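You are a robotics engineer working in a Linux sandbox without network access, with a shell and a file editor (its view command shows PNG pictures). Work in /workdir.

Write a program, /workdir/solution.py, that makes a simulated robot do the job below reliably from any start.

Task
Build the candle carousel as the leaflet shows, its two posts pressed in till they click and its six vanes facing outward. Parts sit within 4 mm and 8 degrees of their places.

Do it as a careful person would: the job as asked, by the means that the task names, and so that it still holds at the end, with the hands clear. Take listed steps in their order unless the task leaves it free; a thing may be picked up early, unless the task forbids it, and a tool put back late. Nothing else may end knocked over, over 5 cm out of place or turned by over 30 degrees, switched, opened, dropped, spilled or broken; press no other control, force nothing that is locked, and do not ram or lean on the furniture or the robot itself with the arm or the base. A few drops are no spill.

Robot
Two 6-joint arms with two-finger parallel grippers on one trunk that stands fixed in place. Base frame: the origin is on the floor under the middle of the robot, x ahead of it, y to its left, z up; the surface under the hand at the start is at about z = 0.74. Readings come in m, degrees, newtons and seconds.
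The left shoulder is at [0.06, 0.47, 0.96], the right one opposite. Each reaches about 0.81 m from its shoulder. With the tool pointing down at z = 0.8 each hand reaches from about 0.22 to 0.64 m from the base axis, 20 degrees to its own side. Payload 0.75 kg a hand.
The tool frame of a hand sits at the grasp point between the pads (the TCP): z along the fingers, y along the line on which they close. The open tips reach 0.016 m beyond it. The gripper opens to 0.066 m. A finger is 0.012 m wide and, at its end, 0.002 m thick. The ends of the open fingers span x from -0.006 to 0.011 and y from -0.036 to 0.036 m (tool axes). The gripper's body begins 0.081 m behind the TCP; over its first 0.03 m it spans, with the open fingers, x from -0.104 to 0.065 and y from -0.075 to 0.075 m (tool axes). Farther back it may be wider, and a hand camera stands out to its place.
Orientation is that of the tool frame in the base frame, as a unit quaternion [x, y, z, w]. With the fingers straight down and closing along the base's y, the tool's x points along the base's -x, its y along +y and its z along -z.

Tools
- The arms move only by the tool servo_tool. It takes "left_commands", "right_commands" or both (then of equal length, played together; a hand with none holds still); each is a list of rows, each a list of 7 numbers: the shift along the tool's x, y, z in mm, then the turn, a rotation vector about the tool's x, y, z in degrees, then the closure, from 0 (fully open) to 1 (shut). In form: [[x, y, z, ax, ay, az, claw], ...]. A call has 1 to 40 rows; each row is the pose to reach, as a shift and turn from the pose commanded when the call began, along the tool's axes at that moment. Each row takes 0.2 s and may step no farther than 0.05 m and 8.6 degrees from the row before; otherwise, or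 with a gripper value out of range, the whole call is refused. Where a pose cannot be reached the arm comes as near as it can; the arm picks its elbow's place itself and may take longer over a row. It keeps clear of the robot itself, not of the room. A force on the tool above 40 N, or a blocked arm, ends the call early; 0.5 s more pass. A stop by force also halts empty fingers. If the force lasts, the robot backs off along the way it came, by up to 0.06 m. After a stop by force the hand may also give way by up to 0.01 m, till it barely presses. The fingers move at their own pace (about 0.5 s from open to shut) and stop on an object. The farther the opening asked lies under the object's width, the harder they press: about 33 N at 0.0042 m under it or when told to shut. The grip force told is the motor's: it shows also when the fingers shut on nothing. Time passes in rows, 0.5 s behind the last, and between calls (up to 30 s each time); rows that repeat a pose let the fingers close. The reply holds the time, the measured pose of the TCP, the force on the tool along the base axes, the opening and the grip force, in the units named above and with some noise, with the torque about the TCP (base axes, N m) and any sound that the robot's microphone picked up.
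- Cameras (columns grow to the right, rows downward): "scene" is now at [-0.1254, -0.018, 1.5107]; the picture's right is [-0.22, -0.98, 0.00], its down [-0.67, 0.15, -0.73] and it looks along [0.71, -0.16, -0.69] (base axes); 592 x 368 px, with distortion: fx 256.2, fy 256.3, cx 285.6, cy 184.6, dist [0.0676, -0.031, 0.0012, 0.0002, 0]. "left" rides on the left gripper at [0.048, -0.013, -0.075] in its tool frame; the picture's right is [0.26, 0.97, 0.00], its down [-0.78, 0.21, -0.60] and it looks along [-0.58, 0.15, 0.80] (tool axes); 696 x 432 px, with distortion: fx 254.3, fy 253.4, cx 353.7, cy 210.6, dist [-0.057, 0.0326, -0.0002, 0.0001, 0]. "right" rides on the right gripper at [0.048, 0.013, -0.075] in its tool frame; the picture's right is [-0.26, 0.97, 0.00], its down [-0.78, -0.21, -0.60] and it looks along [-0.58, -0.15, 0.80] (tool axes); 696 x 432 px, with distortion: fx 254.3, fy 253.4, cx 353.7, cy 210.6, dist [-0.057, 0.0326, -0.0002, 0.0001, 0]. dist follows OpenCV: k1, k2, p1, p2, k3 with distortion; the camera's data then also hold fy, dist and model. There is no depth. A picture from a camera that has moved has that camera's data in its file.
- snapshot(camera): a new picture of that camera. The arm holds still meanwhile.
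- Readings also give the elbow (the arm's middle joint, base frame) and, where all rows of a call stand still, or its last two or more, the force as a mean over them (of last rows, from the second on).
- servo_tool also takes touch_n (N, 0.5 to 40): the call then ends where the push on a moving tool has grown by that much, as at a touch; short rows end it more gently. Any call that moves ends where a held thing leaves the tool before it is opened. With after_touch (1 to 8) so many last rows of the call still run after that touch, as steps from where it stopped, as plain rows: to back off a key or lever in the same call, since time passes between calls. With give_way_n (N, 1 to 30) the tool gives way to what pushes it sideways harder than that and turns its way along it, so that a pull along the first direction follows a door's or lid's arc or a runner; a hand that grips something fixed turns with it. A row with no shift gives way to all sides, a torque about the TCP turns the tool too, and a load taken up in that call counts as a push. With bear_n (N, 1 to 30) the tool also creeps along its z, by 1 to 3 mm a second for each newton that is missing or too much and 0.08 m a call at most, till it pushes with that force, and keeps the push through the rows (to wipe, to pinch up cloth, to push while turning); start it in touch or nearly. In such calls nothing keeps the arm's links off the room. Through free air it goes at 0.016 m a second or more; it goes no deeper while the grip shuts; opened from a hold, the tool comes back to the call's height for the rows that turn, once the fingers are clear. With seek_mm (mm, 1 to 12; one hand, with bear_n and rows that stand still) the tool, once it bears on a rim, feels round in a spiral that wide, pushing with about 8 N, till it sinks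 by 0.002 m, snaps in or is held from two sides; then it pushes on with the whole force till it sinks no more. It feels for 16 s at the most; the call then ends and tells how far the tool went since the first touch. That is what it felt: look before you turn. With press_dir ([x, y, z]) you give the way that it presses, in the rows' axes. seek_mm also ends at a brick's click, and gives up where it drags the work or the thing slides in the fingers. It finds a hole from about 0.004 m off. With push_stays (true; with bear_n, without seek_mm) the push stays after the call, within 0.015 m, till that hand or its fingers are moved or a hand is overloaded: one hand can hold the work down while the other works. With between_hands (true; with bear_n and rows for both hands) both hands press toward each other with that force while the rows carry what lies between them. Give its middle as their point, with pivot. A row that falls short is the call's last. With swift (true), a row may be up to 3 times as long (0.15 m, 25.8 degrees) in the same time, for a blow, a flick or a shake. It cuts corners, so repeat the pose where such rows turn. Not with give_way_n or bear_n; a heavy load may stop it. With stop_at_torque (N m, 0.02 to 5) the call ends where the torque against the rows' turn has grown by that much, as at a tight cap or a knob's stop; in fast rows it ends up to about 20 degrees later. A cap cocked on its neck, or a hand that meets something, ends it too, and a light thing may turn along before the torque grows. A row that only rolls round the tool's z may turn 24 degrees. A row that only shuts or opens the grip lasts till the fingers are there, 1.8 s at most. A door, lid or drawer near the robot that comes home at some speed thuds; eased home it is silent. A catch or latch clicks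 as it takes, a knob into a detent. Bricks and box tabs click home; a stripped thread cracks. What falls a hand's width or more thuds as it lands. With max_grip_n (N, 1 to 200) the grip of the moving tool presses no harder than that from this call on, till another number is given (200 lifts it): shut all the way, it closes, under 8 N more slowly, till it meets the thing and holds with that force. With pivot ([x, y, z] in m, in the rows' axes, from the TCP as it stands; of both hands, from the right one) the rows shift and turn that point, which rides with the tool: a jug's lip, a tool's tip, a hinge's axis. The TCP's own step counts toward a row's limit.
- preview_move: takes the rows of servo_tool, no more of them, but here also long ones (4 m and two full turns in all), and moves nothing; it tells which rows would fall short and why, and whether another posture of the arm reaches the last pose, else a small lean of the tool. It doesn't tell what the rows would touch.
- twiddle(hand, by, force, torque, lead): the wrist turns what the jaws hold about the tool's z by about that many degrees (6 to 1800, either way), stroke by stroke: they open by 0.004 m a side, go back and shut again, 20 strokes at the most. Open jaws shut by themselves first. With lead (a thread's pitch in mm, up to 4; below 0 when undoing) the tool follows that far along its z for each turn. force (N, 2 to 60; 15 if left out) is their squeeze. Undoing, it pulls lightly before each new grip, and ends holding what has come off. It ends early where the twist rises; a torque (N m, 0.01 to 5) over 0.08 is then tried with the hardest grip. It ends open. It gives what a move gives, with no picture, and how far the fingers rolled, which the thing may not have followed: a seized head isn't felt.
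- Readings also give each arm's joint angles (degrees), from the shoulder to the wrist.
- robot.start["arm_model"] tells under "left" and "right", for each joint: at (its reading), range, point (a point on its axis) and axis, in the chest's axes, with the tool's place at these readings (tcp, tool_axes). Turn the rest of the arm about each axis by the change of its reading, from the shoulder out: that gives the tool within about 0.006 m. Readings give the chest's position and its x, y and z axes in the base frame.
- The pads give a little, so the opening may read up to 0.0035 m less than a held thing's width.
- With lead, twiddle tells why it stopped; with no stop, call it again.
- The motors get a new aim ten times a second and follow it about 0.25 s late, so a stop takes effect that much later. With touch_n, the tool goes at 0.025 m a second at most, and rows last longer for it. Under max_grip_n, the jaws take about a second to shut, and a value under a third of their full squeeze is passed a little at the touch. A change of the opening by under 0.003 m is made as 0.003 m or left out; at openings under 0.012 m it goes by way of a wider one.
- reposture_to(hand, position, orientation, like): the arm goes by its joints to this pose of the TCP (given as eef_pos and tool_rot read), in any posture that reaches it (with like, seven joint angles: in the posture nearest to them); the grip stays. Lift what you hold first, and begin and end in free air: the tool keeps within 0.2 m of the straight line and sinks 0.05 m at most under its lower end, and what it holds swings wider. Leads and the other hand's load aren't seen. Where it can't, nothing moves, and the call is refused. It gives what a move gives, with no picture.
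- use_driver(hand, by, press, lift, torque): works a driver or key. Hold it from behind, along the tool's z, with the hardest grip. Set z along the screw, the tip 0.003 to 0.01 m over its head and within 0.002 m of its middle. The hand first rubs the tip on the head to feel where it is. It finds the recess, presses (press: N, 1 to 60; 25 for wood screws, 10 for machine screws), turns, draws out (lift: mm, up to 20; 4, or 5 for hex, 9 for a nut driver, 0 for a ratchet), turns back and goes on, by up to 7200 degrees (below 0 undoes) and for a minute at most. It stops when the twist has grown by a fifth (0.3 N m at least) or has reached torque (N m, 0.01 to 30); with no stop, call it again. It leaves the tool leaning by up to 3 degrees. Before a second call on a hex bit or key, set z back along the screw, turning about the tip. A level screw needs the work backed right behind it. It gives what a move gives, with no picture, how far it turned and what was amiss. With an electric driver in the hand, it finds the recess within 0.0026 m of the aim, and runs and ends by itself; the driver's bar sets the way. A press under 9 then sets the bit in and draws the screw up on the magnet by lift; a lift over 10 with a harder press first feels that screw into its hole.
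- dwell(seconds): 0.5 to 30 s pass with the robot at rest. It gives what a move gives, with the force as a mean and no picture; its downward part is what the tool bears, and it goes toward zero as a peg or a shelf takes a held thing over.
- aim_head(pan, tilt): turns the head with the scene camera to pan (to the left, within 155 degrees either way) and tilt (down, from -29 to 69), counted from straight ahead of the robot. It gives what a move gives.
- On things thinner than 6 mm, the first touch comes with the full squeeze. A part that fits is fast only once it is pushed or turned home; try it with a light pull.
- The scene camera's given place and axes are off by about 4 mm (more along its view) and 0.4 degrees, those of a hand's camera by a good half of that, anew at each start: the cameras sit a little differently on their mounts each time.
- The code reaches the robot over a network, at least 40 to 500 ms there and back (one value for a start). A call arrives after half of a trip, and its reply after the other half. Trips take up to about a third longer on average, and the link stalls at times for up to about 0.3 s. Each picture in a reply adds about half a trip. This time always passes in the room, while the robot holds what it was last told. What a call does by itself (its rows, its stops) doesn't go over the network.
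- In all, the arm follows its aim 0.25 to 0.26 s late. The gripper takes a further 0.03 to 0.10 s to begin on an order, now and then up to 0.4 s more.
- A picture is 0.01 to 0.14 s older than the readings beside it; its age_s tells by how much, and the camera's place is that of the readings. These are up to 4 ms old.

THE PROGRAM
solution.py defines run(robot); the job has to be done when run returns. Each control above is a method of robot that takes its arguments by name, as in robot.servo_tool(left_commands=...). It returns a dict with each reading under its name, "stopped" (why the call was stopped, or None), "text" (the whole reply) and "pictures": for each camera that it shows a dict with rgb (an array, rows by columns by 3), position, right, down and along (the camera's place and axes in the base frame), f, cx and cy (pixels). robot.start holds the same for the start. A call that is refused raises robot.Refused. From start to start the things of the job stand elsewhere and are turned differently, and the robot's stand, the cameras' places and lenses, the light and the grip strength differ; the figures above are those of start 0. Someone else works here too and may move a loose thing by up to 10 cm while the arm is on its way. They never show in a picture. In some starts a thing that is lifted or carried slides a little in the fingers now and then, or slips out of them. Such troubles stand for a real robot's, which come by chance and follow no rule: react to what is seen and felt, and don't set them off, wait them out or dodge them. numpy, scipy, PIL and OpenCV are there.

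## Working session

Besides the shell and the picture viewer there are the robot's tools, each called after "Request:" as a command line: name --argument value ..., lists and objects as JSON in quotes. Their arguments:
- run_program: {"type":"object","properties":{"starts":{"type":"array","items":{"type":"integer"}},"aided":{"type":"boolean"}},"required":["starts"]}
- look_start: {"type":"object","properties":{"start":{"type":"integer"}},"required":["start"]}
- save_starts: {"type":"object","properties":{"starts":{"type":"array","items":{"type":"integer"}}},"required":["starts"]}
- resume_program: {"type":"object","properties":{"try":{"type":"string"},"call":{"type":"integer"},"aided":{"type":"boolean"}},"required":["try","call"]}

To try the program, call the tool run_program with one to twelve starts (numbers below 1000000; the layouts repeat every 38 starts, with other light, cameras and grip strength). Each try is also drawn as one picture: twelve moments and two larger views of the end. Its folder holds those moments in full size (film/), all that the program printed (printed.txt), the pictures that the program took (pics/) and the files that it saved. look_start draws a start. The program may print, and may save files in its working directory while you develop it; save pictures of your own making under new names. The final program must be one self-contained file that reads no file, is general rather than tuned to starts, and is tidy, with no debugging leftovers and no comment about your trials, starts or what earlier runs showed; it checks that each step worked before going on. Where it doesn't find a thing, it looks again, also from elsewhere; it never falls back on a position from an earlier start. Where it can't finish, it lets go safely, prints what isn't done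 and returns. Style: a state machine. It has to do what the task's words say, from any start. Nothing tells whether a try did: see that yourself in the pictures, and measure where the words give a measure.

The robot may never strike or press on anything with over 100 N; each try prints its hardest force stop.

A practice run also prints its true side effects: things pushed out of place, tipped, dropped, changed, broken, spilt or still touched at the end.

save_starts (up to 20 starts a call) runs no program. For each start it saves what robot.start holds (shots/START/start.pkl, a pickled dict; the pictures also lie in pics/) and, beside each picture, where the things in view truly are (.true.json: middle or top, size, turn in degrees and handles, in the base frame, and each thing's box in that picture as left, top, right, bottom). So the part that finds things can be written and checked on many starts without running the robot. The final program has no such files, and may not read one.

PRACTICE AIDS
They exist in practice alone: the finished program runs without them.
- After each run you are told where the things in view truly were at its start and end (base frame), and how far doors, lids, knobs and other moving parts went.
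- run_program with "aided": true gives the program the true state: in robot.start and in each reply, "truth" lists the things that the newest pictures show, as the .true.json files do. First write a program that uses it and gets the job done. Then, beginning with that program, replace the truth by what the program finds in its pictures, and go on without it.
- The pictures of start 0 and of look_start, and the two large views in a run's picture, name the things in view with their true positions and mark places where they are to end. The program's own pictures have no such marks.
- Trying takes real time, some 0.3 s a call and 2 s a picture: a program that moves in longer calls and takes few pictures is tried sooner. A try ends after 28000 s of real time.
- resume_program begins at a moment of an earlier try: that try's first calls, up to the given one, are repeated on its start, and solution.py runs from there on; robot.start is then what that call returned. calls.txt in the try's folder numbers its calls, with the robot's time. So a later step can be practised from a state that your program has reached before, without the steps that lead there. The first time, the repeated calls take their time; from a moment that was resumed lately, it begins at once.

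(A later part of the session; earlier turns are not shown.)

```bash
cd /workdir; cat src/a_geom.py src/b_shape.py src/c_models.py
```

```text
import collections
import contextlib
import functools
import itertools

import cv2
import numpy as np
from scipy.spatial import ConvexHull
from scipy.spatial.transform import Rotation

# ----------------------------------------------------------------------------- poses

MM = 0.001
DEG = np.pi / 180
X, Y, Z = np.eye(3)
DOWN = np.diag([-1.0, 1.0, -1.0])


def turn(axis, angle=1.0):
    vector = np.multiply.outer(angle, axis)
    return Rotation.from_rotvec(vector.reshape(-1, 3)).as_matrix().reshape(*vector.shape, 3)


def turn_of(R):
    return Rotation.from_matrix(R.reshape(-1, 3, 3)).as_rotvec().reshape(R.shape[:-1])


def euler(order, *angles):
    return functools.reduce(np.matmul, (turn(np.eye(3)["XYZ".index(k)], a) for k, a in zip(order, angles)))


def pose(R=np.eye(3), p=(0, 0, 0)):
    R, p = np.asarray(R, float), np.asarray(p, float)
    T = np.zeros(np.broadcast_shapes(R.shape[:-2], p.shape[:-1]) + (4, 4))
    T[..., :3, :3], T[..., :3, 3], T[..., 3, 3] = R, p, 1
    return T


def inv(T):
    R = np.swapaxes(T[..., :3, :3], -1, -2)
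    return pose(R, -(R @ T[..., :3, 3:])[..., 0])


def apply(T, P):
    """Carries a point, or rows of points, by one pose or a stack of them."""
    P = np.asarray(P, float)
    if P.ndim == 1:
        return T[..., :3, :3] @ P + T[..., :3, 3]
    return P @ np.swapaxes(T[..., :3, :3], -1, -2) + T[..., None, :3, 3]


def shifted(T, d):
    return pose(T[..., :3, :3], T[..., :3, 3] + d)


def nudged(T, d):
    """Shifts a pose by d[:3] and turns it by d[3:] about its own origin, in outer axes."""
    return pose(turn(d[..., 3:]) @ T[..., :3, :3], T[..., :3, 3] + d[..., :3])


def gap(T, T0):
    """The nudge that leads from T0 to T."""
    turned = turn_of(T[..., :3, :3] @ np.swapaxes(T0[..., :3, :3], -1, -2))
    return np.concatenate([T[..., :3, 3] - T0[..., :3, 3], turned], -1)


def about(point, R):
    return pose(R, point - R @ point)


def norm(v):
    return np.linalg.norm(v, axis=-1)


def unit(v):
    return v / np.maximum(norm(v), 1e-12)[..., None]


def angle(a, b):
    return np.arccos(np.clip(np.sum(unit(a) * unit(b), -1), -1, 1))


def yaw_of(T):
    return np.arctan2(T[..., 1, 0], T[..., 0, 0])


def wrapped(value, period):
    return (value + period / 2) % period - period / 2


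def aligning(a, b):
    """The least turn that lays direction a on direction b."""
    return turn(unit(np.cross(a, b)) * angle(a, b))


# ----------------------------------------------------------------------------- shapes

COMPASS = unit(np.array([d for d in itertools.product((-1.0, 0.0, 1.0), repeat=3) if any(d)]))


class Shape:
    """A rigid thing made of convex solids, with the edges that a camera sees. Built in mm."""

    def __init__(self, step):
        self.step = step
        self.solids, self.hulls = [], []
        self.edges = np.zeros((0, 13))  # point, tangent, the two faces' normals, weight
        self.limbs = np.zeros((0, 7))   # axis x and y, radius, height, normal (r, z), side

    def solid(self, corners):
        corners = np.asarray(corners, float) * MM
        hull = ConvexHull(corners)
        planes = hull.equations[np.unique(hull.equations.round(5), axis=0, return_index=True)[1]]
        bevels = np.c_[COMPASS, -(corners @ COMPASS.T).max(0)][(COMPASS @ planes[:, :3].T).max(1) < 0.95]
        self.solids.append((planes, np.vstack([planes, bevels]), corners.min(0), corners.max(0)))
        self.hulls.append((hull, self.step * MM))

    def _edge(self, P, tangent, n1, n2, weight=1.0):
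        rows = [np.broadcast_to(v, P.shape) for v in (P * MM, unit(tangent), n1, n2)]
        self.edges = np.vstack([self.edges, np.c_[(*rows, np.full(len(P), weight))]])

    def _count(self, length, least=1):
        return max(least, int(length / self.step + 0.43))

    def line(self, a, b, n1=Z, n2=-Z, weight=1.0, least=1):
        a, b = np.array(a, float), np.array(b, float)
        n = self._count(norm(b - a), least)
        self._edge(a + np.outer((np.arange(n) + 0.5) / n, b - a), b - a, n1, n2, weight)

    def ring(self, r, z, at=(0, 0), n1=(0, 1), n2=(0, 1), weight=1.0):
        n = self._count(2 * np.pi * r, 12)
        out = turn(Z, (np.arange(n) + 0.5) * 2 * np.pi / n)[:, :, 0]
        self._edge(out * r + [*at, z], np.cross(Z, out), out * n1[0] + Z * n1[1], out * n2[0] + Z * n2[1], weight)

    def square(self, side, z, at, spin=0.0, weight=1.0):
        P = np.array([[1, 1, 0], [-1, 1, 0], [-1, -1, 0], [1, -1, 0]]) * side / 2 @ turn(Z, spin).T + [*at, z]
        for a, b in zip(P, np.roll(P, -1, 0)):
            self.line(a, b, Z, Z, weight, least=2)

    def prism(self, outline, z0, z1, R=np.eye(3), p=(0, 0, 0), hidden=(), weight=1.0):
        """A convex, anticlockwise outline drawn out from z0 to z1, then turned and shifted."""
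        lo, hi = (np.c_[outline, np.full(len(outline), z)] @ R.T + p for z in (z0, z1))
        up, ahead = R[:, 2], np.roll(lo, -1, 0) - lo
        sides = unit(np.cross(ahead, up))
        self.solid(np.vstack([lo, hi]))
        for i, side in enumerate(sides):
            for face, normal in ((lo, -up), (hi, up)):
                if i not in hidden and not (face is hi and "top" in hidden):
                    self.line(face[i], face[i] + ahead[i], side, normal, weight)
            if side @ sides[i - 1] < 0.5 and i not in hidden and (i - 1) % len(lo) not in hidden:
                self.line(lo[i], hi[i], side, sides[i - 1], weight)

    def box(self, x0, x1, y0, y1, z0, z1, **more):
        self.prism([(x0, y0), (x1, y0), (x1, y1), (x0, y1)], z0, z1, **more)

    def lathe(self, profile, at=(0, 0), weight=1.0):
        """A turned body from its (radius, height) profile, listed from the bottom up."""
        profile = np.array(profile, float)
        steps = np.diff(profile, axis=0)
        normals = unit(np.c_[steps[:, 1], -steps[:, 0]])
        for i, (a, b) in enumerate(zip(profile, profile[1:])):
            if b[1] > a[1] + 0.01:
                sides = 12 if a[0] < 12 else 24
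                out = turn(Z, np.arange(sides) * 2 * np.pi / sides)[:, :, 0]
                self.solid(np.vstack([out * r + [*at, z] for r, z in (a, b)]))
                n = self._count(norm(b - a))
                for k, side in itertools.product(range(n), (-1, 1)):
                    point = np.r_[at, a + (b - a) * (k + 0.5) / n] * MM
                    self.limbs = np.vstack([self.limbs, np.r_[point, normals[i], side]])
            if i and normals[i - 1] @ normals[i] < 0.9 and steps[i - 1] @ normals[i] > 0:
                self.ring(a[0], a[1], at, normals[i - 1], normals[i], weight)

    def done(self):
        self.corners = np.vstack([hull.points for hull, _ in self.hulls])
        self.low, self.high = self.corners.min(0), self.corners.max(0)
        self.middle = (self.low + self.high) / 2
        self.radius = norm(self.corners - self.middle).max()
        return self

    def skin(self):
        """Points spread over the surface, about one step apart."""
        spread = [self.corners]
        for hull, step in self.hulls:
            dense = []
            for a, b, c in hull.points[hull.simplices]:
                n = int(2 * max(norm(b - a), norm(c - a), norm(c - b)) / step) + 1
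                u, v = (np.array(np.triu_indices(n + 1)) / n)[..., None]
                dense.append(a + u * (b - a) + (1 - v) * (c - a))
            dense = np.vstack(dense)
            dense = dense[np.argsort(-norm(dense - dense.mean(0)))]
            spread.append(dense[np.unique(np.floor(dense / step), axis=0, return_index=True)[1]])
        spread = np.vstack(spread)
        return spread[self.distance(spread, 0.01) > -1.5 * MM]

    def distance(self, P, far):
        """How far points lie outside (below nil: inside), up to `far`."""
        least = np.full(len(P), far)
        close = np.flatnonzero(np.all((P > self.low - far) & (P < self.high + far), 1))
        P = P[close]
        for _, planes, low, high in self.solids if len(P) else ():
            near = np.all((P > low - far) & (P < high + far), 1)
            least[close[near]] = np.minimum(least[close[near]], (P[near] @ planes[:, :3].T + planes[:, 3]).max(1))
        return least

    def outline(self, eye):
        """Edge points that face an eye: places, tangents, weights and outward normals (nil on creases)."""
        P, tangent, n1, n2 = (self.edges[:, i:i + 3] for i in (0, 3, 6, 9))
        sight = unit(eye - P)
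        f1, f2 = np.sum(n1 * sight, 1), np.sum(n2 * sight, 1)
        rim = np.minimum(f1, f2) < 0
        crease = np.where(np.sum(n1 * n2, 1) > 0.99, 1.0, 0.4) * (np.minimum(f1, f2) > 0.15)
        weight = self.edges[:, 12] * np.where(rim, np.maximum(f1, f2) > 0, crease)
        out = (n1 + n2) * rim[:, None]
        if len(self.limbs):
            ax, ay, r, z, nr, nz, side = self.limbs.T
            cos = (r - nz * (eye[2] - z) / nr) / np.maximum(np.hypot(eye[0] - ax, eye[1] - ay), 1e-6)
            phi = np.arctan2(eye[1] - ay, eye[0] - ax) + side * np.arccos(np.clip(cos, -1, 1))
            c, s = np.cos(phi), np.sin(phi)
            P = np.vstack([P, np.c_[ax + r * c, ay + r * s, z]])
            tangent = np.vstack([tangent, np.c_[-nz * c, -nz * s, nr]])
            out = np.vstack([out, np.c_[nr * c, nr * s, nz]])
            weight = np.r_[weight, np.abs(cos) < 0.95]
        return P, tangent, weight, out

    def hides(self, P, eye, grow=-0.3 * MM):
        """Which points this shape hides from the eye (both in its own frame)."""
        hidden = np.zeros(len(P), bool)
        ray = P - eye
        length2 = np.maximum(np.sum(ray * ray, 1), 1e-12)

        def passing(middle, radius):
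            t = np.clip(ray @ (middle - eye) / length2, 0, 1)
            return np.flatnonzero(~hidden & (norm(eye - middle + ray * t[:, None]) < radius + max(grow, 0)))

        for planes, _, low, high in self.solids if len(passing(self.middle, self.radius)) else ():
            near = passing((low + high) / 2, norm(high - low) / 2)
            if len(near):
                at_point = P[near] @ planes[:, :3].T + planes[:, 3] - grow
                at_eye = planes[:, :3] @ eye + planes[:, 3] - grow
                t = at_point / np.where(at_point == at_eye, 1e-12, at_point - at_eye)
                enter = np.where(at_point > 0, np.where(at_eye > 0, 2, t), 0).max(1)
                leave = np.where((at_point <= 0) & (at_eye > 0), t, 1).min(1)
                hidden[near] = enter < leave
        return hidden


# ----------------------------------------------------------------------------- the kit
# The world frame lies on the mat under the middle of the base, x toward the leaflet. Sizes in mm.

MAT_HEIGHT = 0.749
MAT = (-200, 359, -350, 350)
MAT_THICK = 9
BASE_TOP = 17
RECESSES = [(x, y) for x in (58.15, -58.15) for y in (40.7, -40.7)]
POST_HOLES = [(0, 72), (0, -72)]
TREE_HOLES = [(29, 0), (-29, 0)]
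DISC_TOP = 25.6
VANE_RING = 33
HUB_TOP = 15.2
BLADE = turn(X, 27.8 * DEG)
BLADE_HEIGHT = 26


COUNTS = dict(tealight=4, post=2, rotor=1, tree=2, bridge=1, hub=1, vane=6)
PERIODS = dict(rotor=180 * DEG, hub=60 * DEG)  # the parts that spin, and the turns after which they look the same
RACKED = {  # where the racks hold parts: x, y, z and the turn in degrees
    "post": [(100, 320, 4, 0), (100, 270, 4, 0)],
    "tree": [(100, 215, 9, 0), (100, 165, 9, 0)],
    "rotor": [(-5, 290, 0, 0)],
    "bridge": [(110, -225, 12, 0)],
    "vane": [(x, y, 0.5, spin) for x in (-140, -25) for y in (-150, -215, -280) for spin in (0, 90, 180, 270)],
}


def base_shape():
    s = turned_shape(5, (96.3, 0), (96.3, BASE_TOP))
    for radius, holes in ((20.2, RECESSES), (3.9, POST_HOLES), (2.9, [(0, 0)])):
        for at in holes:
            s.ring(radius, BASE_TOP, at)
    return s


def bench_shape(s):
    """Adds the racks, the mat and the leaflet to a shape."""
    for x in (-140, -25):
        s.box(x - 12.1, x + 12.1, -305, -125, 0, 15.6)
        for y in (-150, -215, -280):
            s.square(7.2, 15.6, (x, y))
    s.box(84.1, 116.3, 140, 345, 0, 15.5)
    s.box(-35, 25, 250, 330, 0, 17.6)
    for y in (-175, -275):
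        s.box(90.3, 130, y - 5.9, y + 5.9, 0, 11.6)
    s.step = 10
    s.box(*MAT, -MAT_THICK, 0)
    s.box(0, 3, -210, 210, 0, 300, R=turn(Y, 30 * DEG), p=(156.9, 0, 5.5))
    return s.done()


def corners(x0, x1, y0, y1, *heights):
    return list(itertools.product((x0, x1), (y0, y1), heights))


def blocks(*solids):
    s = Shape(50)
    for solid in solids:
        s.solid(solid)
    return s.done()


def turned_shape(step, *profile):
    s = Shape(step)
    s.lathe([(0, profile[0][1]), *profile, (0, profile[-1][1])])
    return s


def rotor_shape():
    s = turned_shape(4, (2.9, 0), (2.9, 18.4), (42.9, 18.4), (42.9, DISC_TOP), (7, DISC_TOP), (7, 99.6), (2.9, 99.6),
                     (2.9, 159.2))
    for at in TREE_HOLES:
        s.ring(2.9, DISC_TOP, at)
    return s


def post_shape():
    grooves = [(r, z + dz) for z in (26.7, 102.3) for r, dz in ((8, -2.5), (6.3, 0), (8, 2.5))]
    return turned_shape(3, (3.9, 0), (3.9, 11.8), (8, 11.8), *grooves, (8, 117.2), (3.9, 117.2), (3.9, 128.5))


def tree_shape():
    return turned_shape(2, (2.85, 0), (2.85, 6.7), (11.8, 6.7), (10.7, 19), (9.8, 20.1), (8, 31.3), (7, 32.4),
                        (6, 41.7), (0.4, 51.7))


def bridge_shape():
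    s = Shape(4)
    s.box(-12.05, 12.05, -85, 85, 0, 8.8)
    for radius, at in ((3.4, (0, 0)), (4.1, POST_HOLES[0]), (4.1, POST_HOLES[1])):
        s.ring(radius, 8.8, at)
    return s


def hub_shape():
    s = turned_shape(3.5, (42.6, 0), (42.6, HUB_TOP), (9.6, HUB_TOP), (9.6, 33.2), (5.9, 38))
    for spin in np.arange(6) * 60 * DEG:
        s.square(7.3, HUB_TOP, VANE_RING * turn(Z, spin)[:2, 0], spin)
    return s


def vane_shape():
    s = Shape(2.5)
    s.box(-3.4, 3.4, -3.4, 3.4, 0, 15.1, hidden=("top",))
    s.box(-5.75, 5.75, -5.75, 5.75, 15.1, 35)
    half = [(5.75, 5.2), (56.7, 18), (61.6, 17.6), (65.8, 14.6), (68, 10.2)]
    s.prism([(x, -w) for x, w in half] + half[::-1], -1.3, 1.3, BLADE, (0, 0, BLADE_HEIGHT), hidden=(9,))
    return s


KIT, BENCH = bench_shape(base_shape()), bench_shape(Shape(5))
KIT_ITEMS = blocks(*(hull.points / MM for hull, _ in KIT.hulls if hull.points[:, 2].max() > 0))
LEAFLET = blocks(corners(157, 340, -212, 212, 0) + corners(307, 340, -212, 212, 265))
ROOM = blocks(corners(-245, 500, -900, 900, -60, -MAT_THICK), corners(-100, 500, -900, -440, -MAT_THICK, 60),
              LEAFLET.corners / MM)           # the table, whatever lies beside the mat, and the leaflet's stand
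HAZE = blocks(corners(-245, 300, -450, 450, 0, 165))  # where parts not yet found may stand
SHAPES = {
    "base": base_shape().done(),
    "tealight": turned_shape(3, (18.9, 0), (19, 15.7)).done(),
    "post": post_shape().done(),
    "rotor": rotor_shape().done(),
    "tree": tree_shape().done(),
    "bridge": bridge_shape().done(),
    "hub": hub_shape().done(),
    "vane": vane_shape().done(),
}


# ----------------------------------------------------------------------------- the robot's shape

def finger_shape():
    """The finger on the tool's +y side, shut."""
    cuts = [corners(-3.5, 7.5, 0.2, 2, 16), corners(-10.5, 10.5, 1.4, 9.5, 0), corners(-25.5, 16.5, 4, 26, -35),
            corners(-29, 25, 4.5, 29, -42) + corners(-32, 26, 5, 30, -52) + corners(-28, 21, 5.5, 30, -58),
            corners(-25, 19, 6, 30, -80)]
    s = Shape(0)
    for s.step, piece in ((2.5, cuts[0] + cuts[1]), (5, cuts[1] + cuts[2]), (10, cuts[2] + cuts[3]),
                          (14, corners(-25, 19, 5.5, 30, -58) + cuts[4])):
        s.solid(piece)
    return s


def mirrored(shape):
    s = Shape(0)
    for hull, step in shape.hulls:
        s.step = step / MM
        s.solid(hull.points * [1, -1, 1] / MM)
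    return s


def palm_shape():
    """The rail, the two cameras and the wrist."""
    s = Shape(14)
    s.solid(corners(-34, 20, -77, 77, -78, -106))
    s.solid(corners(15, 64, -27, 27, -69, -93))
    s.solid(corners(-104, -62, -24, 24, -90, -132) + corners(-62, -34, -24, 24, -104, -126))
    s.step = 22
    s.solid(corners(-38, 30, -32, 32, -106, -215))
    return s


FINGERS = finger_shape().done(), mirrored(finger_shape()).done()
PALM = palm_shape().done()
UPPER_ARM = turned_shape(35, (55, 0), (50, 340)).done()
FOREARM = turned_shape(25, (45, -30), (36, 320)).done()
DECK = blocks(corners(-300, 130, -600, 600, 0, 835))
```

```bash
cd /workdir; cat src/d_view.py src/dd_find.py
```

```text
# ----------------------------------------------------------------------------- pictures

BINS = 8


class Frame:
    """A pose that a fit may change, held to `prior` by the 6 x 6 matrix `hold`; None fixes it."""

    def __init__(self, T, hold=None):
        self.T, self.prior, self.hold = T.copy(), T.copy(), hold


class Body(Frame):
    """A shape at a pose; it hides what lies behind it or within `halo` of that."""

    def __init__(self, shape, T, hold=None, halo=-0.3 * MM):
        super().__init__(T, hold)
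        self.shape, self.halo = shape, halo


def holding(shift, spin, R=np.eye(3), lever=(0, 0, 0)):
    """The hold for a pose known to `shift` mm, at `lever` from its origin, and to `spin` degrees.

    Each is one number, or three along the axes of R.
    """
    spread = np.r_[np.ones(3) * shift * MM, np.ones(3) * spin * DEG]
    hold = np.kron(np.eye(2), R.T)
    hold[:3, 3:] = R.T @ np.cross(np.eye(3), lever).T
    return hold / spread[:, None]


def camera_pose(picture):
    axes = np.array([picture["right"], picture["down"], picture["along"]]).T
    return pose(Rotation.from_matrix(axes).as_matrix(), picture["position"])


def direction_bin(normal):
    return np.rint(np.arctan2(normal[..., 1], normal[..., 0]) * BINS / np.pi).astype(int) % BINS


def grid(*spans):
    """All combinations of values, each given as (half its range, its step)."""
    return np.array(list(itertools.product(*(np.arange(-half, half + step / 2, step) for half, step in spans))))


class View(Frame):
    """A picture freed of its distortion, with the camera's pose and the strength of its edges."""

    def __init__(self, picture, T=None, hold=None, arm=None):
        super().__init__(camera_pose(picture) if T is None else T, hold)
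        self.arm = arm
        self.f = np.array([picture["f"], picture.get("fy", picture["f"])])
        self.c = np.array([picture["cx"], picture["cy"]])
        K = np.array([[self.f[0], 0, self.c[0]], [0, self.f[1], self.c[1]], [0, 0, 1]])
        self.size = np.array(picture["rgb"].shape[1::-1])
        u, v = cv2.initUndistortRectifyMap(K, np.array(picture.get("dist", np.zeros(5)), float), None, K,
                                           tuple(self.size), cv2.CV_32FC1)
        self.rgb = cv2.remap(np.ascontiguousarray(picture["rgb"]), u, v, cv2.INTER_CUBIC, None, cv2.BORDER_REPLICATE)
        self.free = (u > 2) & (v > 2) & (u < self.size[0] - 3) & (v < self.size[1] - 3)
        self.soft = cv2.GaussianBlur(np.sqrt(self.rgb.astype(np.float32) + 10), (0, 0), 0.8)
        self.screens = []  # the robot's own parts as they stood

    def project(self, P, T=None):
        """Pixels and depths of points, for this camera's pose or others."""
        Q = apply(inv(self.T if T is None else T), P)
        return Q[..., :2] / np.maximum(Q[..., 2:], 1e-3) * self.f + self.c, Q[..., 2]

    def rays(self, uv):
        xy = (np.asarray(uv, float) - self.c) / self.f
        return unit(np.concatenate([xy, np.ones_like(xy[..., :1])], -1)) @ self.T[:3, :3].T

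    def on_level(self, uv, z):
        ray = self.rays(uv)
        return self.T[:3, 3] + ray * ((z - self.T[2, 3]) / np.minimum(ray[..., 2], -1e-3))[..., None]

    def at(self, layer, uv, outside=0):
        u, v = np.rint(uv[..., 0]).astype(int), np.rint(uv[..., 1]).astype(int)
        inside = (u >= 0) & (v >= 0) & (u < self.size[0]) & (v < self.size[1])
        return np.where(inside, layer[v * inside, u * inside], outside)

    def strength(self, slack):
        """For each of BINS directions, how sure (to 255) an edge across it lies within `slack` pixels."""
        gx, gy = (cv2.Sobel(self.soft, cv2.CV_32F, *d, scale=1 / 8) for d in ((1, 0), (0, 1)))
        xx, yy, xy = (cv2.GaussianBlur((a * b).mean(2), (0, 0), 0.7) for a, b in ((gx, gx), (gy, gy), (gx, gy)))
        size = np.sqrt(np.hypot(xx - yy, 2 * xy))
        floor = 0.03 + 2.5 * np.median(size[self.free])
        sure = 255 * size ** 2 / (size ** 2 + floor ** 2) * size / (cv2.dilate(size, np.ones((5, 5))) + 1e-6)
        twice = np.arctan2(2 * xy, xx - yy)
        layers = ((sure * np.maximum(np.cos(twice - 2 * np.pi * k / BINS), 0) ** 2).astype(np.uint8) for k in range(BINS))
        disc = cv2.getStructuringElement(cv2.MORPH_ELLIPSE, (2 * slack + 1,) * 2)
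        return np.array([cv2.GaussianBlur(cv2.dilate(layer, disc), (0, 0), 0.6 * slack) for layer in layers])

    def best_camera(self, body, cameras, slack):
        """The one among camera poses under which a body's edges best meet the picture's."""
        P, tangent, weight = (values[::2] for values in self.edges_of(body)[1:])
        layers, direction = self.strength(slack), direction_bin(self.normals(P, tangent)[1])
        layers[:, ~self.free] = 64
        layers = np.pad(layers, ((0, 0), (1, 1), (1, 1)), constant_values=64)
        scores = []
        for some in np.array_split(cameras, 1 + len(cameras) // 500):
            u, v = np.moveaxis(np.clip(np.rint(self.project(P, some)[0]), -1, self.size).astype(int) + 1, -1, 0)
            scores.append(layers[direction, v, u] @ weight)
        return cameras[np.argmax(np.concatenate(scores))]

    def normals(self, P, tangent, T=None):
        uv, depth = self.project(P, T)
        along = self.project(P + tangent * 1e-4, T)[0] - uv
        return uv, unit(along[..., ::-1] * [1, -1]), depth, norm(along) * depth / (1e-4 * self.f[0])

    def edges_of(self, body, others=()):
        """The body's edge points that show here: their numbers, places, tangents and weights."""
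        P, tangent, weight, _ = body.shape.outline(apply(inv(body.T), self.T[:3, 3]))
        P, tangent = apply(body.T, P), tangent @ body.T[:3, :3].T
        uv, _, depth, spread = self.normals(P, tangent)
        keep = np.flatnonzero((weight > 0) & (depth > 0.02) & (spread > 0.25) & self.at(self.free, uv, False))
        keep = keep[self.shows(P[keep], [body] + [other for other in others if other is not body])]
        return keep, P[keep], tangent[keep], weight[keep]

    def shows(self, P, others=()):
        """Which points neither the robot nor the other bodies hide."""
        clear = np.ones(len(P), bool)
        for other in (*self.screens, *others):
            back = inv(other.T)
            clear[clear] = ~other.shape.hides(apply(back, P[clear]), apply(back, self.T[:3, 3]), other.halo)
        return clear

    def covered(self, bodies, grow=0):
        """The pixels that bodies cover."""
        mask = np.zeros(self.free.shape, np.uint8)
        for body in bodies:
            for hull, _ in body.shape.hulls:
                Q = apply(inv(self.T) @ body.T, hull.points)
                front, behind = Q[Q[:, 2] > 0.005], Q[Q[:, 2] <= 0.005]
                if len(front):
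                    cut = front[:, None] + (behind - front[:, None]) * ((front[:, None, 2:] - 0.005)
                                                                        / (front[:, None, 2:] - behind[:, 2:]))
                    Q = np.vstack([front, cut.reshape(-1, 3)])
                    cv2.fillConvexPoly(mask, cv2.convexHull((Q[:, :2] / Q[:, 2:] * self.f + self.c).astype(np.int32)), 1)
        return cv2.dilate(mask, np.ones((2 * grow + 1,) * 2)) > 0

    def find_edges(self, uv, normal, reach):
        """For each pixel, how far along its normal the likeliest edge lies, and how sure that is."""
        n = int(reach) + 2
        steps = np.arange(-n, n + 1, dtype=float)
        line = uv[:, None] + normal[:, None] * steps[:, None]
        side = (normal[:, ::-1] * [1, -1])[:, None]
        profile = sum(cv2.remap(self.soft, (line + k * side).astype(np.float32), None, cv2.INTER_LINEAR, None,
                                cv2.BORDER_REPLICATE) for k in (-1.5, 0, 1.5)) / 3
        slope = np.sqrt(np.mean((profile[:, 2:] - profile[:, :-2]) ** 2, 2)) / 2
        before, size, after = slope[:, :-2], slope[:, 1:-1], slope[:, 2:]
        place = steps[2:-2] + np.clip(0.5 * (after - before) / np.maximum(2 * size - before - after, 1e-6), -1, 1)
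        sure = size ** 2 / (size ** 2 + 0.1 ** 2) * (size >= before) * (size > after)
        sure = sure * self.at(self.free, line[:, 2:-2], False)
        best = np.argmax(sure * size ** 0.3 * np.exp(-0.5 * (place / (0.6 * reach)) ** 2), 1)
        rows = np.arange(len(uv))
        return place[rows, best], sure[rows, best]

    def pull(self, P, normal):
        """How many pixels along its normal each point moves per metre of shift."""
        Q = apply(inv(self.T), P)
        g = normal * self.f / Q[:, 2:]
        return np.c_[g, -np.sum(g * Q[:, :2], 1) / Q[:, 2]] @ self.T[:3, :3].T


def fit(views, bodies, others=(), reaches=(6, 4, 3, 2, 2), riders=(), noise=2.0):
    """Moves the free views and bodies till the edges of the bodies, and of what rides on them, lie on the pictures'."""
    free = [frame for frame in (*views, *bodies) if frame.hold is not None]
    slot = {id(frame): slice(6 * i, 6 * i + 6) for i, frame in enumerate(free)}
    for reach in reaches:
        matches = []
        for rider in riders:
            rider.T = rider.parent.T @ rider.local
        for view, shown in itertools.product(views, (*bodies, *riders)):
            body = shown.parent if shown in riders else shown
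            if view.hold is not None or body.hold is not None:
                _, P, tangent, weight = view.edges_of(shown, (*bodies, *others))
                if len(P):
                    uv, normal = view.normals(P, tangent)[:2]
                    offset, sure = view.find_edges(uv, normal, reach)
                    matches.append((view, body, apply(inv(body.T), P), normal, np.sum(uv * normal, 1) + offset,
                                    weight * sure))
        for _ in range(3):
            H, g = np.zeros((6 * len(free),) * 2), np.zeros(6 * len(free))
            for frame in free:
                s = slot[id(frame)]
                H[s, s] = frame.hold.T @ frame.hold
                g[s] = H[s, s] @ gap(frame.prior, frame.T)
            for view, body, local, normal, goal, weight in matches:
                P = apply(body.T, local)
                miss = goal - np.sum(view.project(P)[0] * normal, 1)
                w = weight / (1 + (miss / (0.3 * reach)) ** 2) / noise ** 2
                pull = view.pull(P, normal)
                parts = [(slot[id(frame)], sign * np.c_[pull, np.cross(P - frame.T[:3, 3], pull)])
                         for frame, sign in ((view, -1), (body, 1)) if frame.hold is not None]
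                for s, J in parts:
                    g[s] += J.T @ (w * miss)
                    for s2, J2 in parts:
                        H[s, s2] += (J.T * w) @ J2
            step = np.linalg.solve(H, g)
            for frame in free:
                frame.T = nudged(frame.T, step[slot[id(frame)]])
    spread = np.linalg.inv(H)
    for frame in free:
        frame.spread = spread[slot[id(frame)], slot[id(frame)]]


def agreement(views, body, others=(), within=1.2):
    """The share of a body's visible edge points that lie on edges of the pictures, and their number."""
    hits = count = 0.0
    for view in views:
        _, P, tangent, weight = view.edges_of(body, others)
        if len(P):
            offset, sure = view.find_edges(*view.normals(P, tangent)[:2], 2)
            hits += np.sum(weight * sure * (np.abs(offset) < within))
            count += weight.sum()
    return hits / max(count, 1), count


# ----------------------------------------------------------------------------- finding parts

UNSEEN = 0.3   # the edge strength counted where a picture shows nothing
BORDER = 64
SIGHTS = unit(np.random.default_rng(0).normal(size=(250, 3)))
PALE, DARK = ((-0.14, -0.1, 4.6), (0.22, 0.5, 6)), ((0.12, 0.1, 3.8), (0.55, 1.2, 5.45))
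RED, GREEN = ((0.25, -0.2, 4), (2, 0.22, 6)), ((-0.9, 0.35, 3.8), (-0.2, 1.4, 6))
# For each kind: its colour as ranges of log(r/g), log(g/b) and log(brightness), and points that show it.
COLOURS = {
    "base": (DARK, [(x, y, 17) for x in (-25, 25) for y in (-50, 0, 50)]),
    "tealight": (RED, [(x, y, 15) for x in (-9, 9) for y in (-9, 9)]),
    "post": (PALE, [(0, 0, z) for z in (18, 50, 80, 110)]),
    "rotor": (PALE, [(x, y, 22) for x in (-22, 22) for y in (-22, 22)]),
    "tree": (GREEN, [(0, 0, z) for z in (11, 19, 27, 35)]),
    "bridge": (DARK, [(0, y, 4) for y in (-55, -20, 20, 55)]),
    "hub": (DARK, [(x, y, 10) for x in (-18, 18) for y in (-18, 18)]),
    "vane": (PALE, [(0, 0, 22), (22, 0, 26), (42, 0, 26), (58, 0, 26)]),
}


def attitudes(kind):
    """The ways a loose part may stand, lie or lean."""
    if kind in ("vane", "bridge"):
        ways = itertools.product(range(0, 360, 9), (-18, -6, 6, 18, 30), range(0, 360, 20)) if kind == "vane" else \
            itertools.product(range(0, 180, 4), (0, 90, 180), (-10, -5, 0, 5, 10))
        return euler("ZYX", *np.array(list(ways)).T * DEG)
    tilts = dict(tealight=(0, 15, 30, 90), hub=(0, 12, 24, 150, 180), rotor=(0, 10, 20, 27, 35, 100, 108),
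                 post=(0, 76, 83, 90), tree=(0, 25, 90, 105, 120))[kind]
    step = 5 * MM / SHAPES[kind].radius
    return np.vstack([euler("ZY", np.linspace(0, 2 * np.pi, 1 + int(2 * np.pi * np.sin(tilt) / step), False), tilt)
                      for tilt in np.array(tilts) * DEG])


@functools.cache
def sketches(kind):
    """A few edge points, with their tangents, that show from each of SIGHTS."""
    shape, found = SHAPES[kind], []
    for sight in SIGHTS:
        eye = shape.middle + 0.3 * sight
        P, tangent, weight, out = shape.outline(eye)
        keep = (weight > 0) & (norm(out) > 0) & (np.abs(tangent @ sight) < 0.9) & ~shape.hides(P, eye)
        keep = np.flatnonzero(keep)
        chosen = [keep[0]]
        while len(chosen) < 32:
            chosen.append(keep[norm(np.cross(P[keep, None] - P[chosen], sight)).min(1).argmax()])
        found.append([P[chosen], tangent[chosen]])
    return np.array(found)


def tint_of(soft):
    return 2 * np.log(soft) @ np.array([[1, 0, 1 / 3], [-1, 1, 1 / 3], [0, -1, 1 / 3]], np.float32)


class Evidence:
    """What one picture says for one kind of part: its edge strengths and where its colour shows."""

    def __init__(self, view, kind, known, slack):
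        self.view, self.kind = view, kind
        (low, high), self.cores = COLOURS[kind][0], np.array(COLOURS[kind][1]) * MM
        tint = tint_of(view.soft)
        colour = cv2.GaussianBlur(np.all((tint > low) & (tint < high), 2).astype(np.float32), (0, 0), slack)
        layers = np.concatenate([view.strength(slack), [colour * 255]]).astype(np.uint8)
        for body in known:
            P, tangent = view.edges_of(body)[1:3]
            ends = np.rint([view.project(P + side * tangent * body.shape.step * MM / 2)[0] for side in (-1, 1)])
            lines, direction = np.swapaxes(ends, 0, 1).astype(np.int32), direction_bin(view.normals(P, tangent)[1])
            for k, layer in enumerate(layers[:BINS]):
                explained = np.full(layer.shape, 255, np.uint8)
                cv2.polylines(explained, lines[(direction - k + 1) % BINS < 3], False, UNSEEN * 255, 2 * slack + 3)
                np.minimum(layer, explained, layer)
        layers[:, ~view.free | view.covered([*view.screens, Body(LEAFLET, np.eye(4))])] = UNSEEN * 255
        self.layers = np.pad(layers, ((0, 0), (BORDER, BORDER), (BORDER, BORDER)), constant_values=UNSEEN * 255)

    def colour(self, P):
        return self.view.at(self.layers[BINS, BORDER:, BORDER:], self.view.project(P)[0], UNSEEN * 255) / 255

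    def marks(self, T):
        """How well the holes in a part's top show at each pose; from 0 to 1."""
        edges = SHAPES[self.kind].edges
        P, tangent = np.hsplit(edges[np.sum(edges[:, 6:9] * edges[:, 9:12], 1) > 0.99, :6], 2)
        uv, normal = self.view.normals(apply(T, P), tangent @ np.swapaxes(T[:, :3, :3], 1, 2))[:2]
        u, v = np.moveaxis(np.rint(np.clip(uv, -1, self.view.size)).astype(int) + BORDER, -1, 0)
        return self.layers[direction_bin(normal), v, u].mean(1) / 255

    def score(self, T, shifts=np.zeros((1, 3))):
        """How well each pose (rows), moved by each small shift (columns), fits; from 0 to 1."""
        view, middle = self.view, SHAPES[self.kind].middle
        sight = np.argmax((apply(inv(T), view.T[:3, 3]) - middle) @ SIGHTS.T, 1)
        P, tangent = np.moveaxis(sketches(self.kind)[sight], 1, 0)
        uv, normal = view.normals(apply(T, P), tangent @ np.swapaxes(T[:, :3, :3], 1, 2))[:2]
        layer = np.c_[direction_bin(normal), np.full((len(T), len(self.cores)), BINS)]
        uv = np.clip(np.hstack([uv, view.project(apply(T, self.cores))[0]]), -BORDER / 2, view.size + BORDER / 2 - 2)
        centre = apply(T, middle).mean(0)
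        moves = np.clip(view.project(centre + shifts)[0] - view.project(centre)[0], -BORDER / 2, BORDER / 2)
        height, width = self.layers.shape[1:]
        places = (np.rint(uv + BORDER) @ [1, width] + layer * height * width).astype(np.int32)
        values = self.layers.ravel()[places.T[..., None] + (np.rint(moves) @ [1, width]).astype(np.int32)]
        edges, colour = values[:P.shape[1]].sum(0, np.uint16), values[P.shape[1]:].sum(0, np.uint16)
        return (0.7 * edges / P.shape[1] + 0.3 * colour / len(self.cores)) / 255


def floors(spot, radius):
    """The heights on which something near a spot may rest."""
    around = spot[:2] + grid((1, 0.5), (1, 0.5)) * radius
    tops = np.full(len(around), -MAT_THICK * MM)
    for _, _, low, high in KIT.solids[:-1]:
        tops[np.all((around > low[:2]) & (around < high[:2]), 1) & (tops < high[2])] = high[2]
    return np.unique(np.round(tops / 0.003)) * 0.003


def witnesses(views, spot, bodies, most):
    """The numbers of the nearest views that show a spot."""
    seeing = [i for i, view in enumerate(views) if view.project(spot)[1] > 0.04
              and view.at(view.free, view.project(spot)[0], False) and view.shows(spot[None], bodies)[0]]
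    return sorted(seeing, key=lambda i: norm(views[i].T[:3, 3] - spot))[:most]


def guesses(kind, views, spots, bodies):
    """Poses of a kind of part near some spots that fit the pictures roughly, the best first."""
    shape, R = SHAPES[kind], attitudes(kind)
    lowest = (shape.corners @ R[:, 2].T).min(0)
    resting = pose(R, -R @ shape.middle * [1, 1, 0] - np.outer(lowest, Z))
    shifts = grid((0.0175, 0.005), (0.0175, 0.005), (0, 1))
    rough, fine = (functools.cache(lambda i, slack=slack: Evidence(views[i], kind, bodies, slack)) for slack in (3, 1))
    found = []
    for spot in spots:
        seeing = witnesses(views, spot + Z * 0.02, bodies, 4)
        for floor in floors(spot, shape.radius) if seeing else ():
            around = spot + grid((0.028, 0.004), (0.028, 0.004), (0.012, 0.006)) + Z * (floor + 0.015)
            if np.mean([rough(i).colour(around) for i in seeing], 0).max() < 0.5:
                continue
            T = shifted(resting, spot + Z * floor)
            score = np.zeros((len(T), len(shifts)))
            for n, i in enumerate(seeing):
                score += rough(i).score(T, shifts)
                if n < len(seeing) - 1:
                    best = np.argsort(-score.max(1))[:max(len(T) // 3, 30)]
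                    T, score = T[best], score[best]
            for k in np.argsort(-score.max(1))[:4]:
                found.append((score[k].max() / (len(seeing) + 0.1), shifted(T[k], shifts[score[k].argmax()]), seeing))
    rough.cache_clear()
    chance = np.random.default_rng(0)
    better = []
    for _, T, seeing in sorted(found, key=lambda guess: -guess[0])[:20 + len(found) // 12]:
        for spread in (1.0, 0.7, 0.5, 0.3):
            tries = chance.normal(size=(40, 6)) * spread * np.r_[[0.003] * 3, [0.004 / shape.radius] * 3]
            tries = nudged(T @ pose(p=shape.middle), tries * (np.arange(40) > 0)[:, None]) @ pose(p=-shape.middle)
            score = sum(fine(i).score(tries)[:, 0] for i in seeing) / (len(seeing) + 0.1)
            T = tries[np.argmax(score)]
        better.append((score.max(), T))
    return sorted(better, key=lambda guess: -guess[0])


def verdict(part, views, bodies):
    """How well a part's edges and colour show where it is thought to be, from 0 to 1; and on how many points."""
    share, count = agreement(views, part, bodies)
    (low, high), cores = COLOURS[part.kind][0], apply(part.T, np.array(COLOURS[part.kind][1]) * MM)
    matches = []
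    for view in views:
        uv = view.project(cores)[0]
        u, v = np.rint(uv[view.at(view.free, uv, False) & view.shows(cores, bodies)]).astype(int).T
        tint = tint_of(view.soft[v, u])
        matches += list(np.all((tint > low) & (tint < high), -1))
    return share * (0.6 + 0.4 * (np.mean(matches) if matches else 0.7)), count


def distinct(kind, guessed, most):
    """The first of the guessed poses that differ from all before them."""
    kept = []
    for _, T in guessed:
        cores = apply(T, np.array(COLOURS[kind][1]) * MM if kind in ("vane", "post") else SHAPES[kind].middle[None])
        if len(kept) < most and all(norm(cores - other).max() > 0.006 or abs(T[:3, 2] @ T0[:3, 2]) < 0.95
                                    or T[2, 2] * T0[2, 2] < -0.1 for T0, other in kept):
            kept.append((T, cores))
    return [T for T, _ in kept]
```

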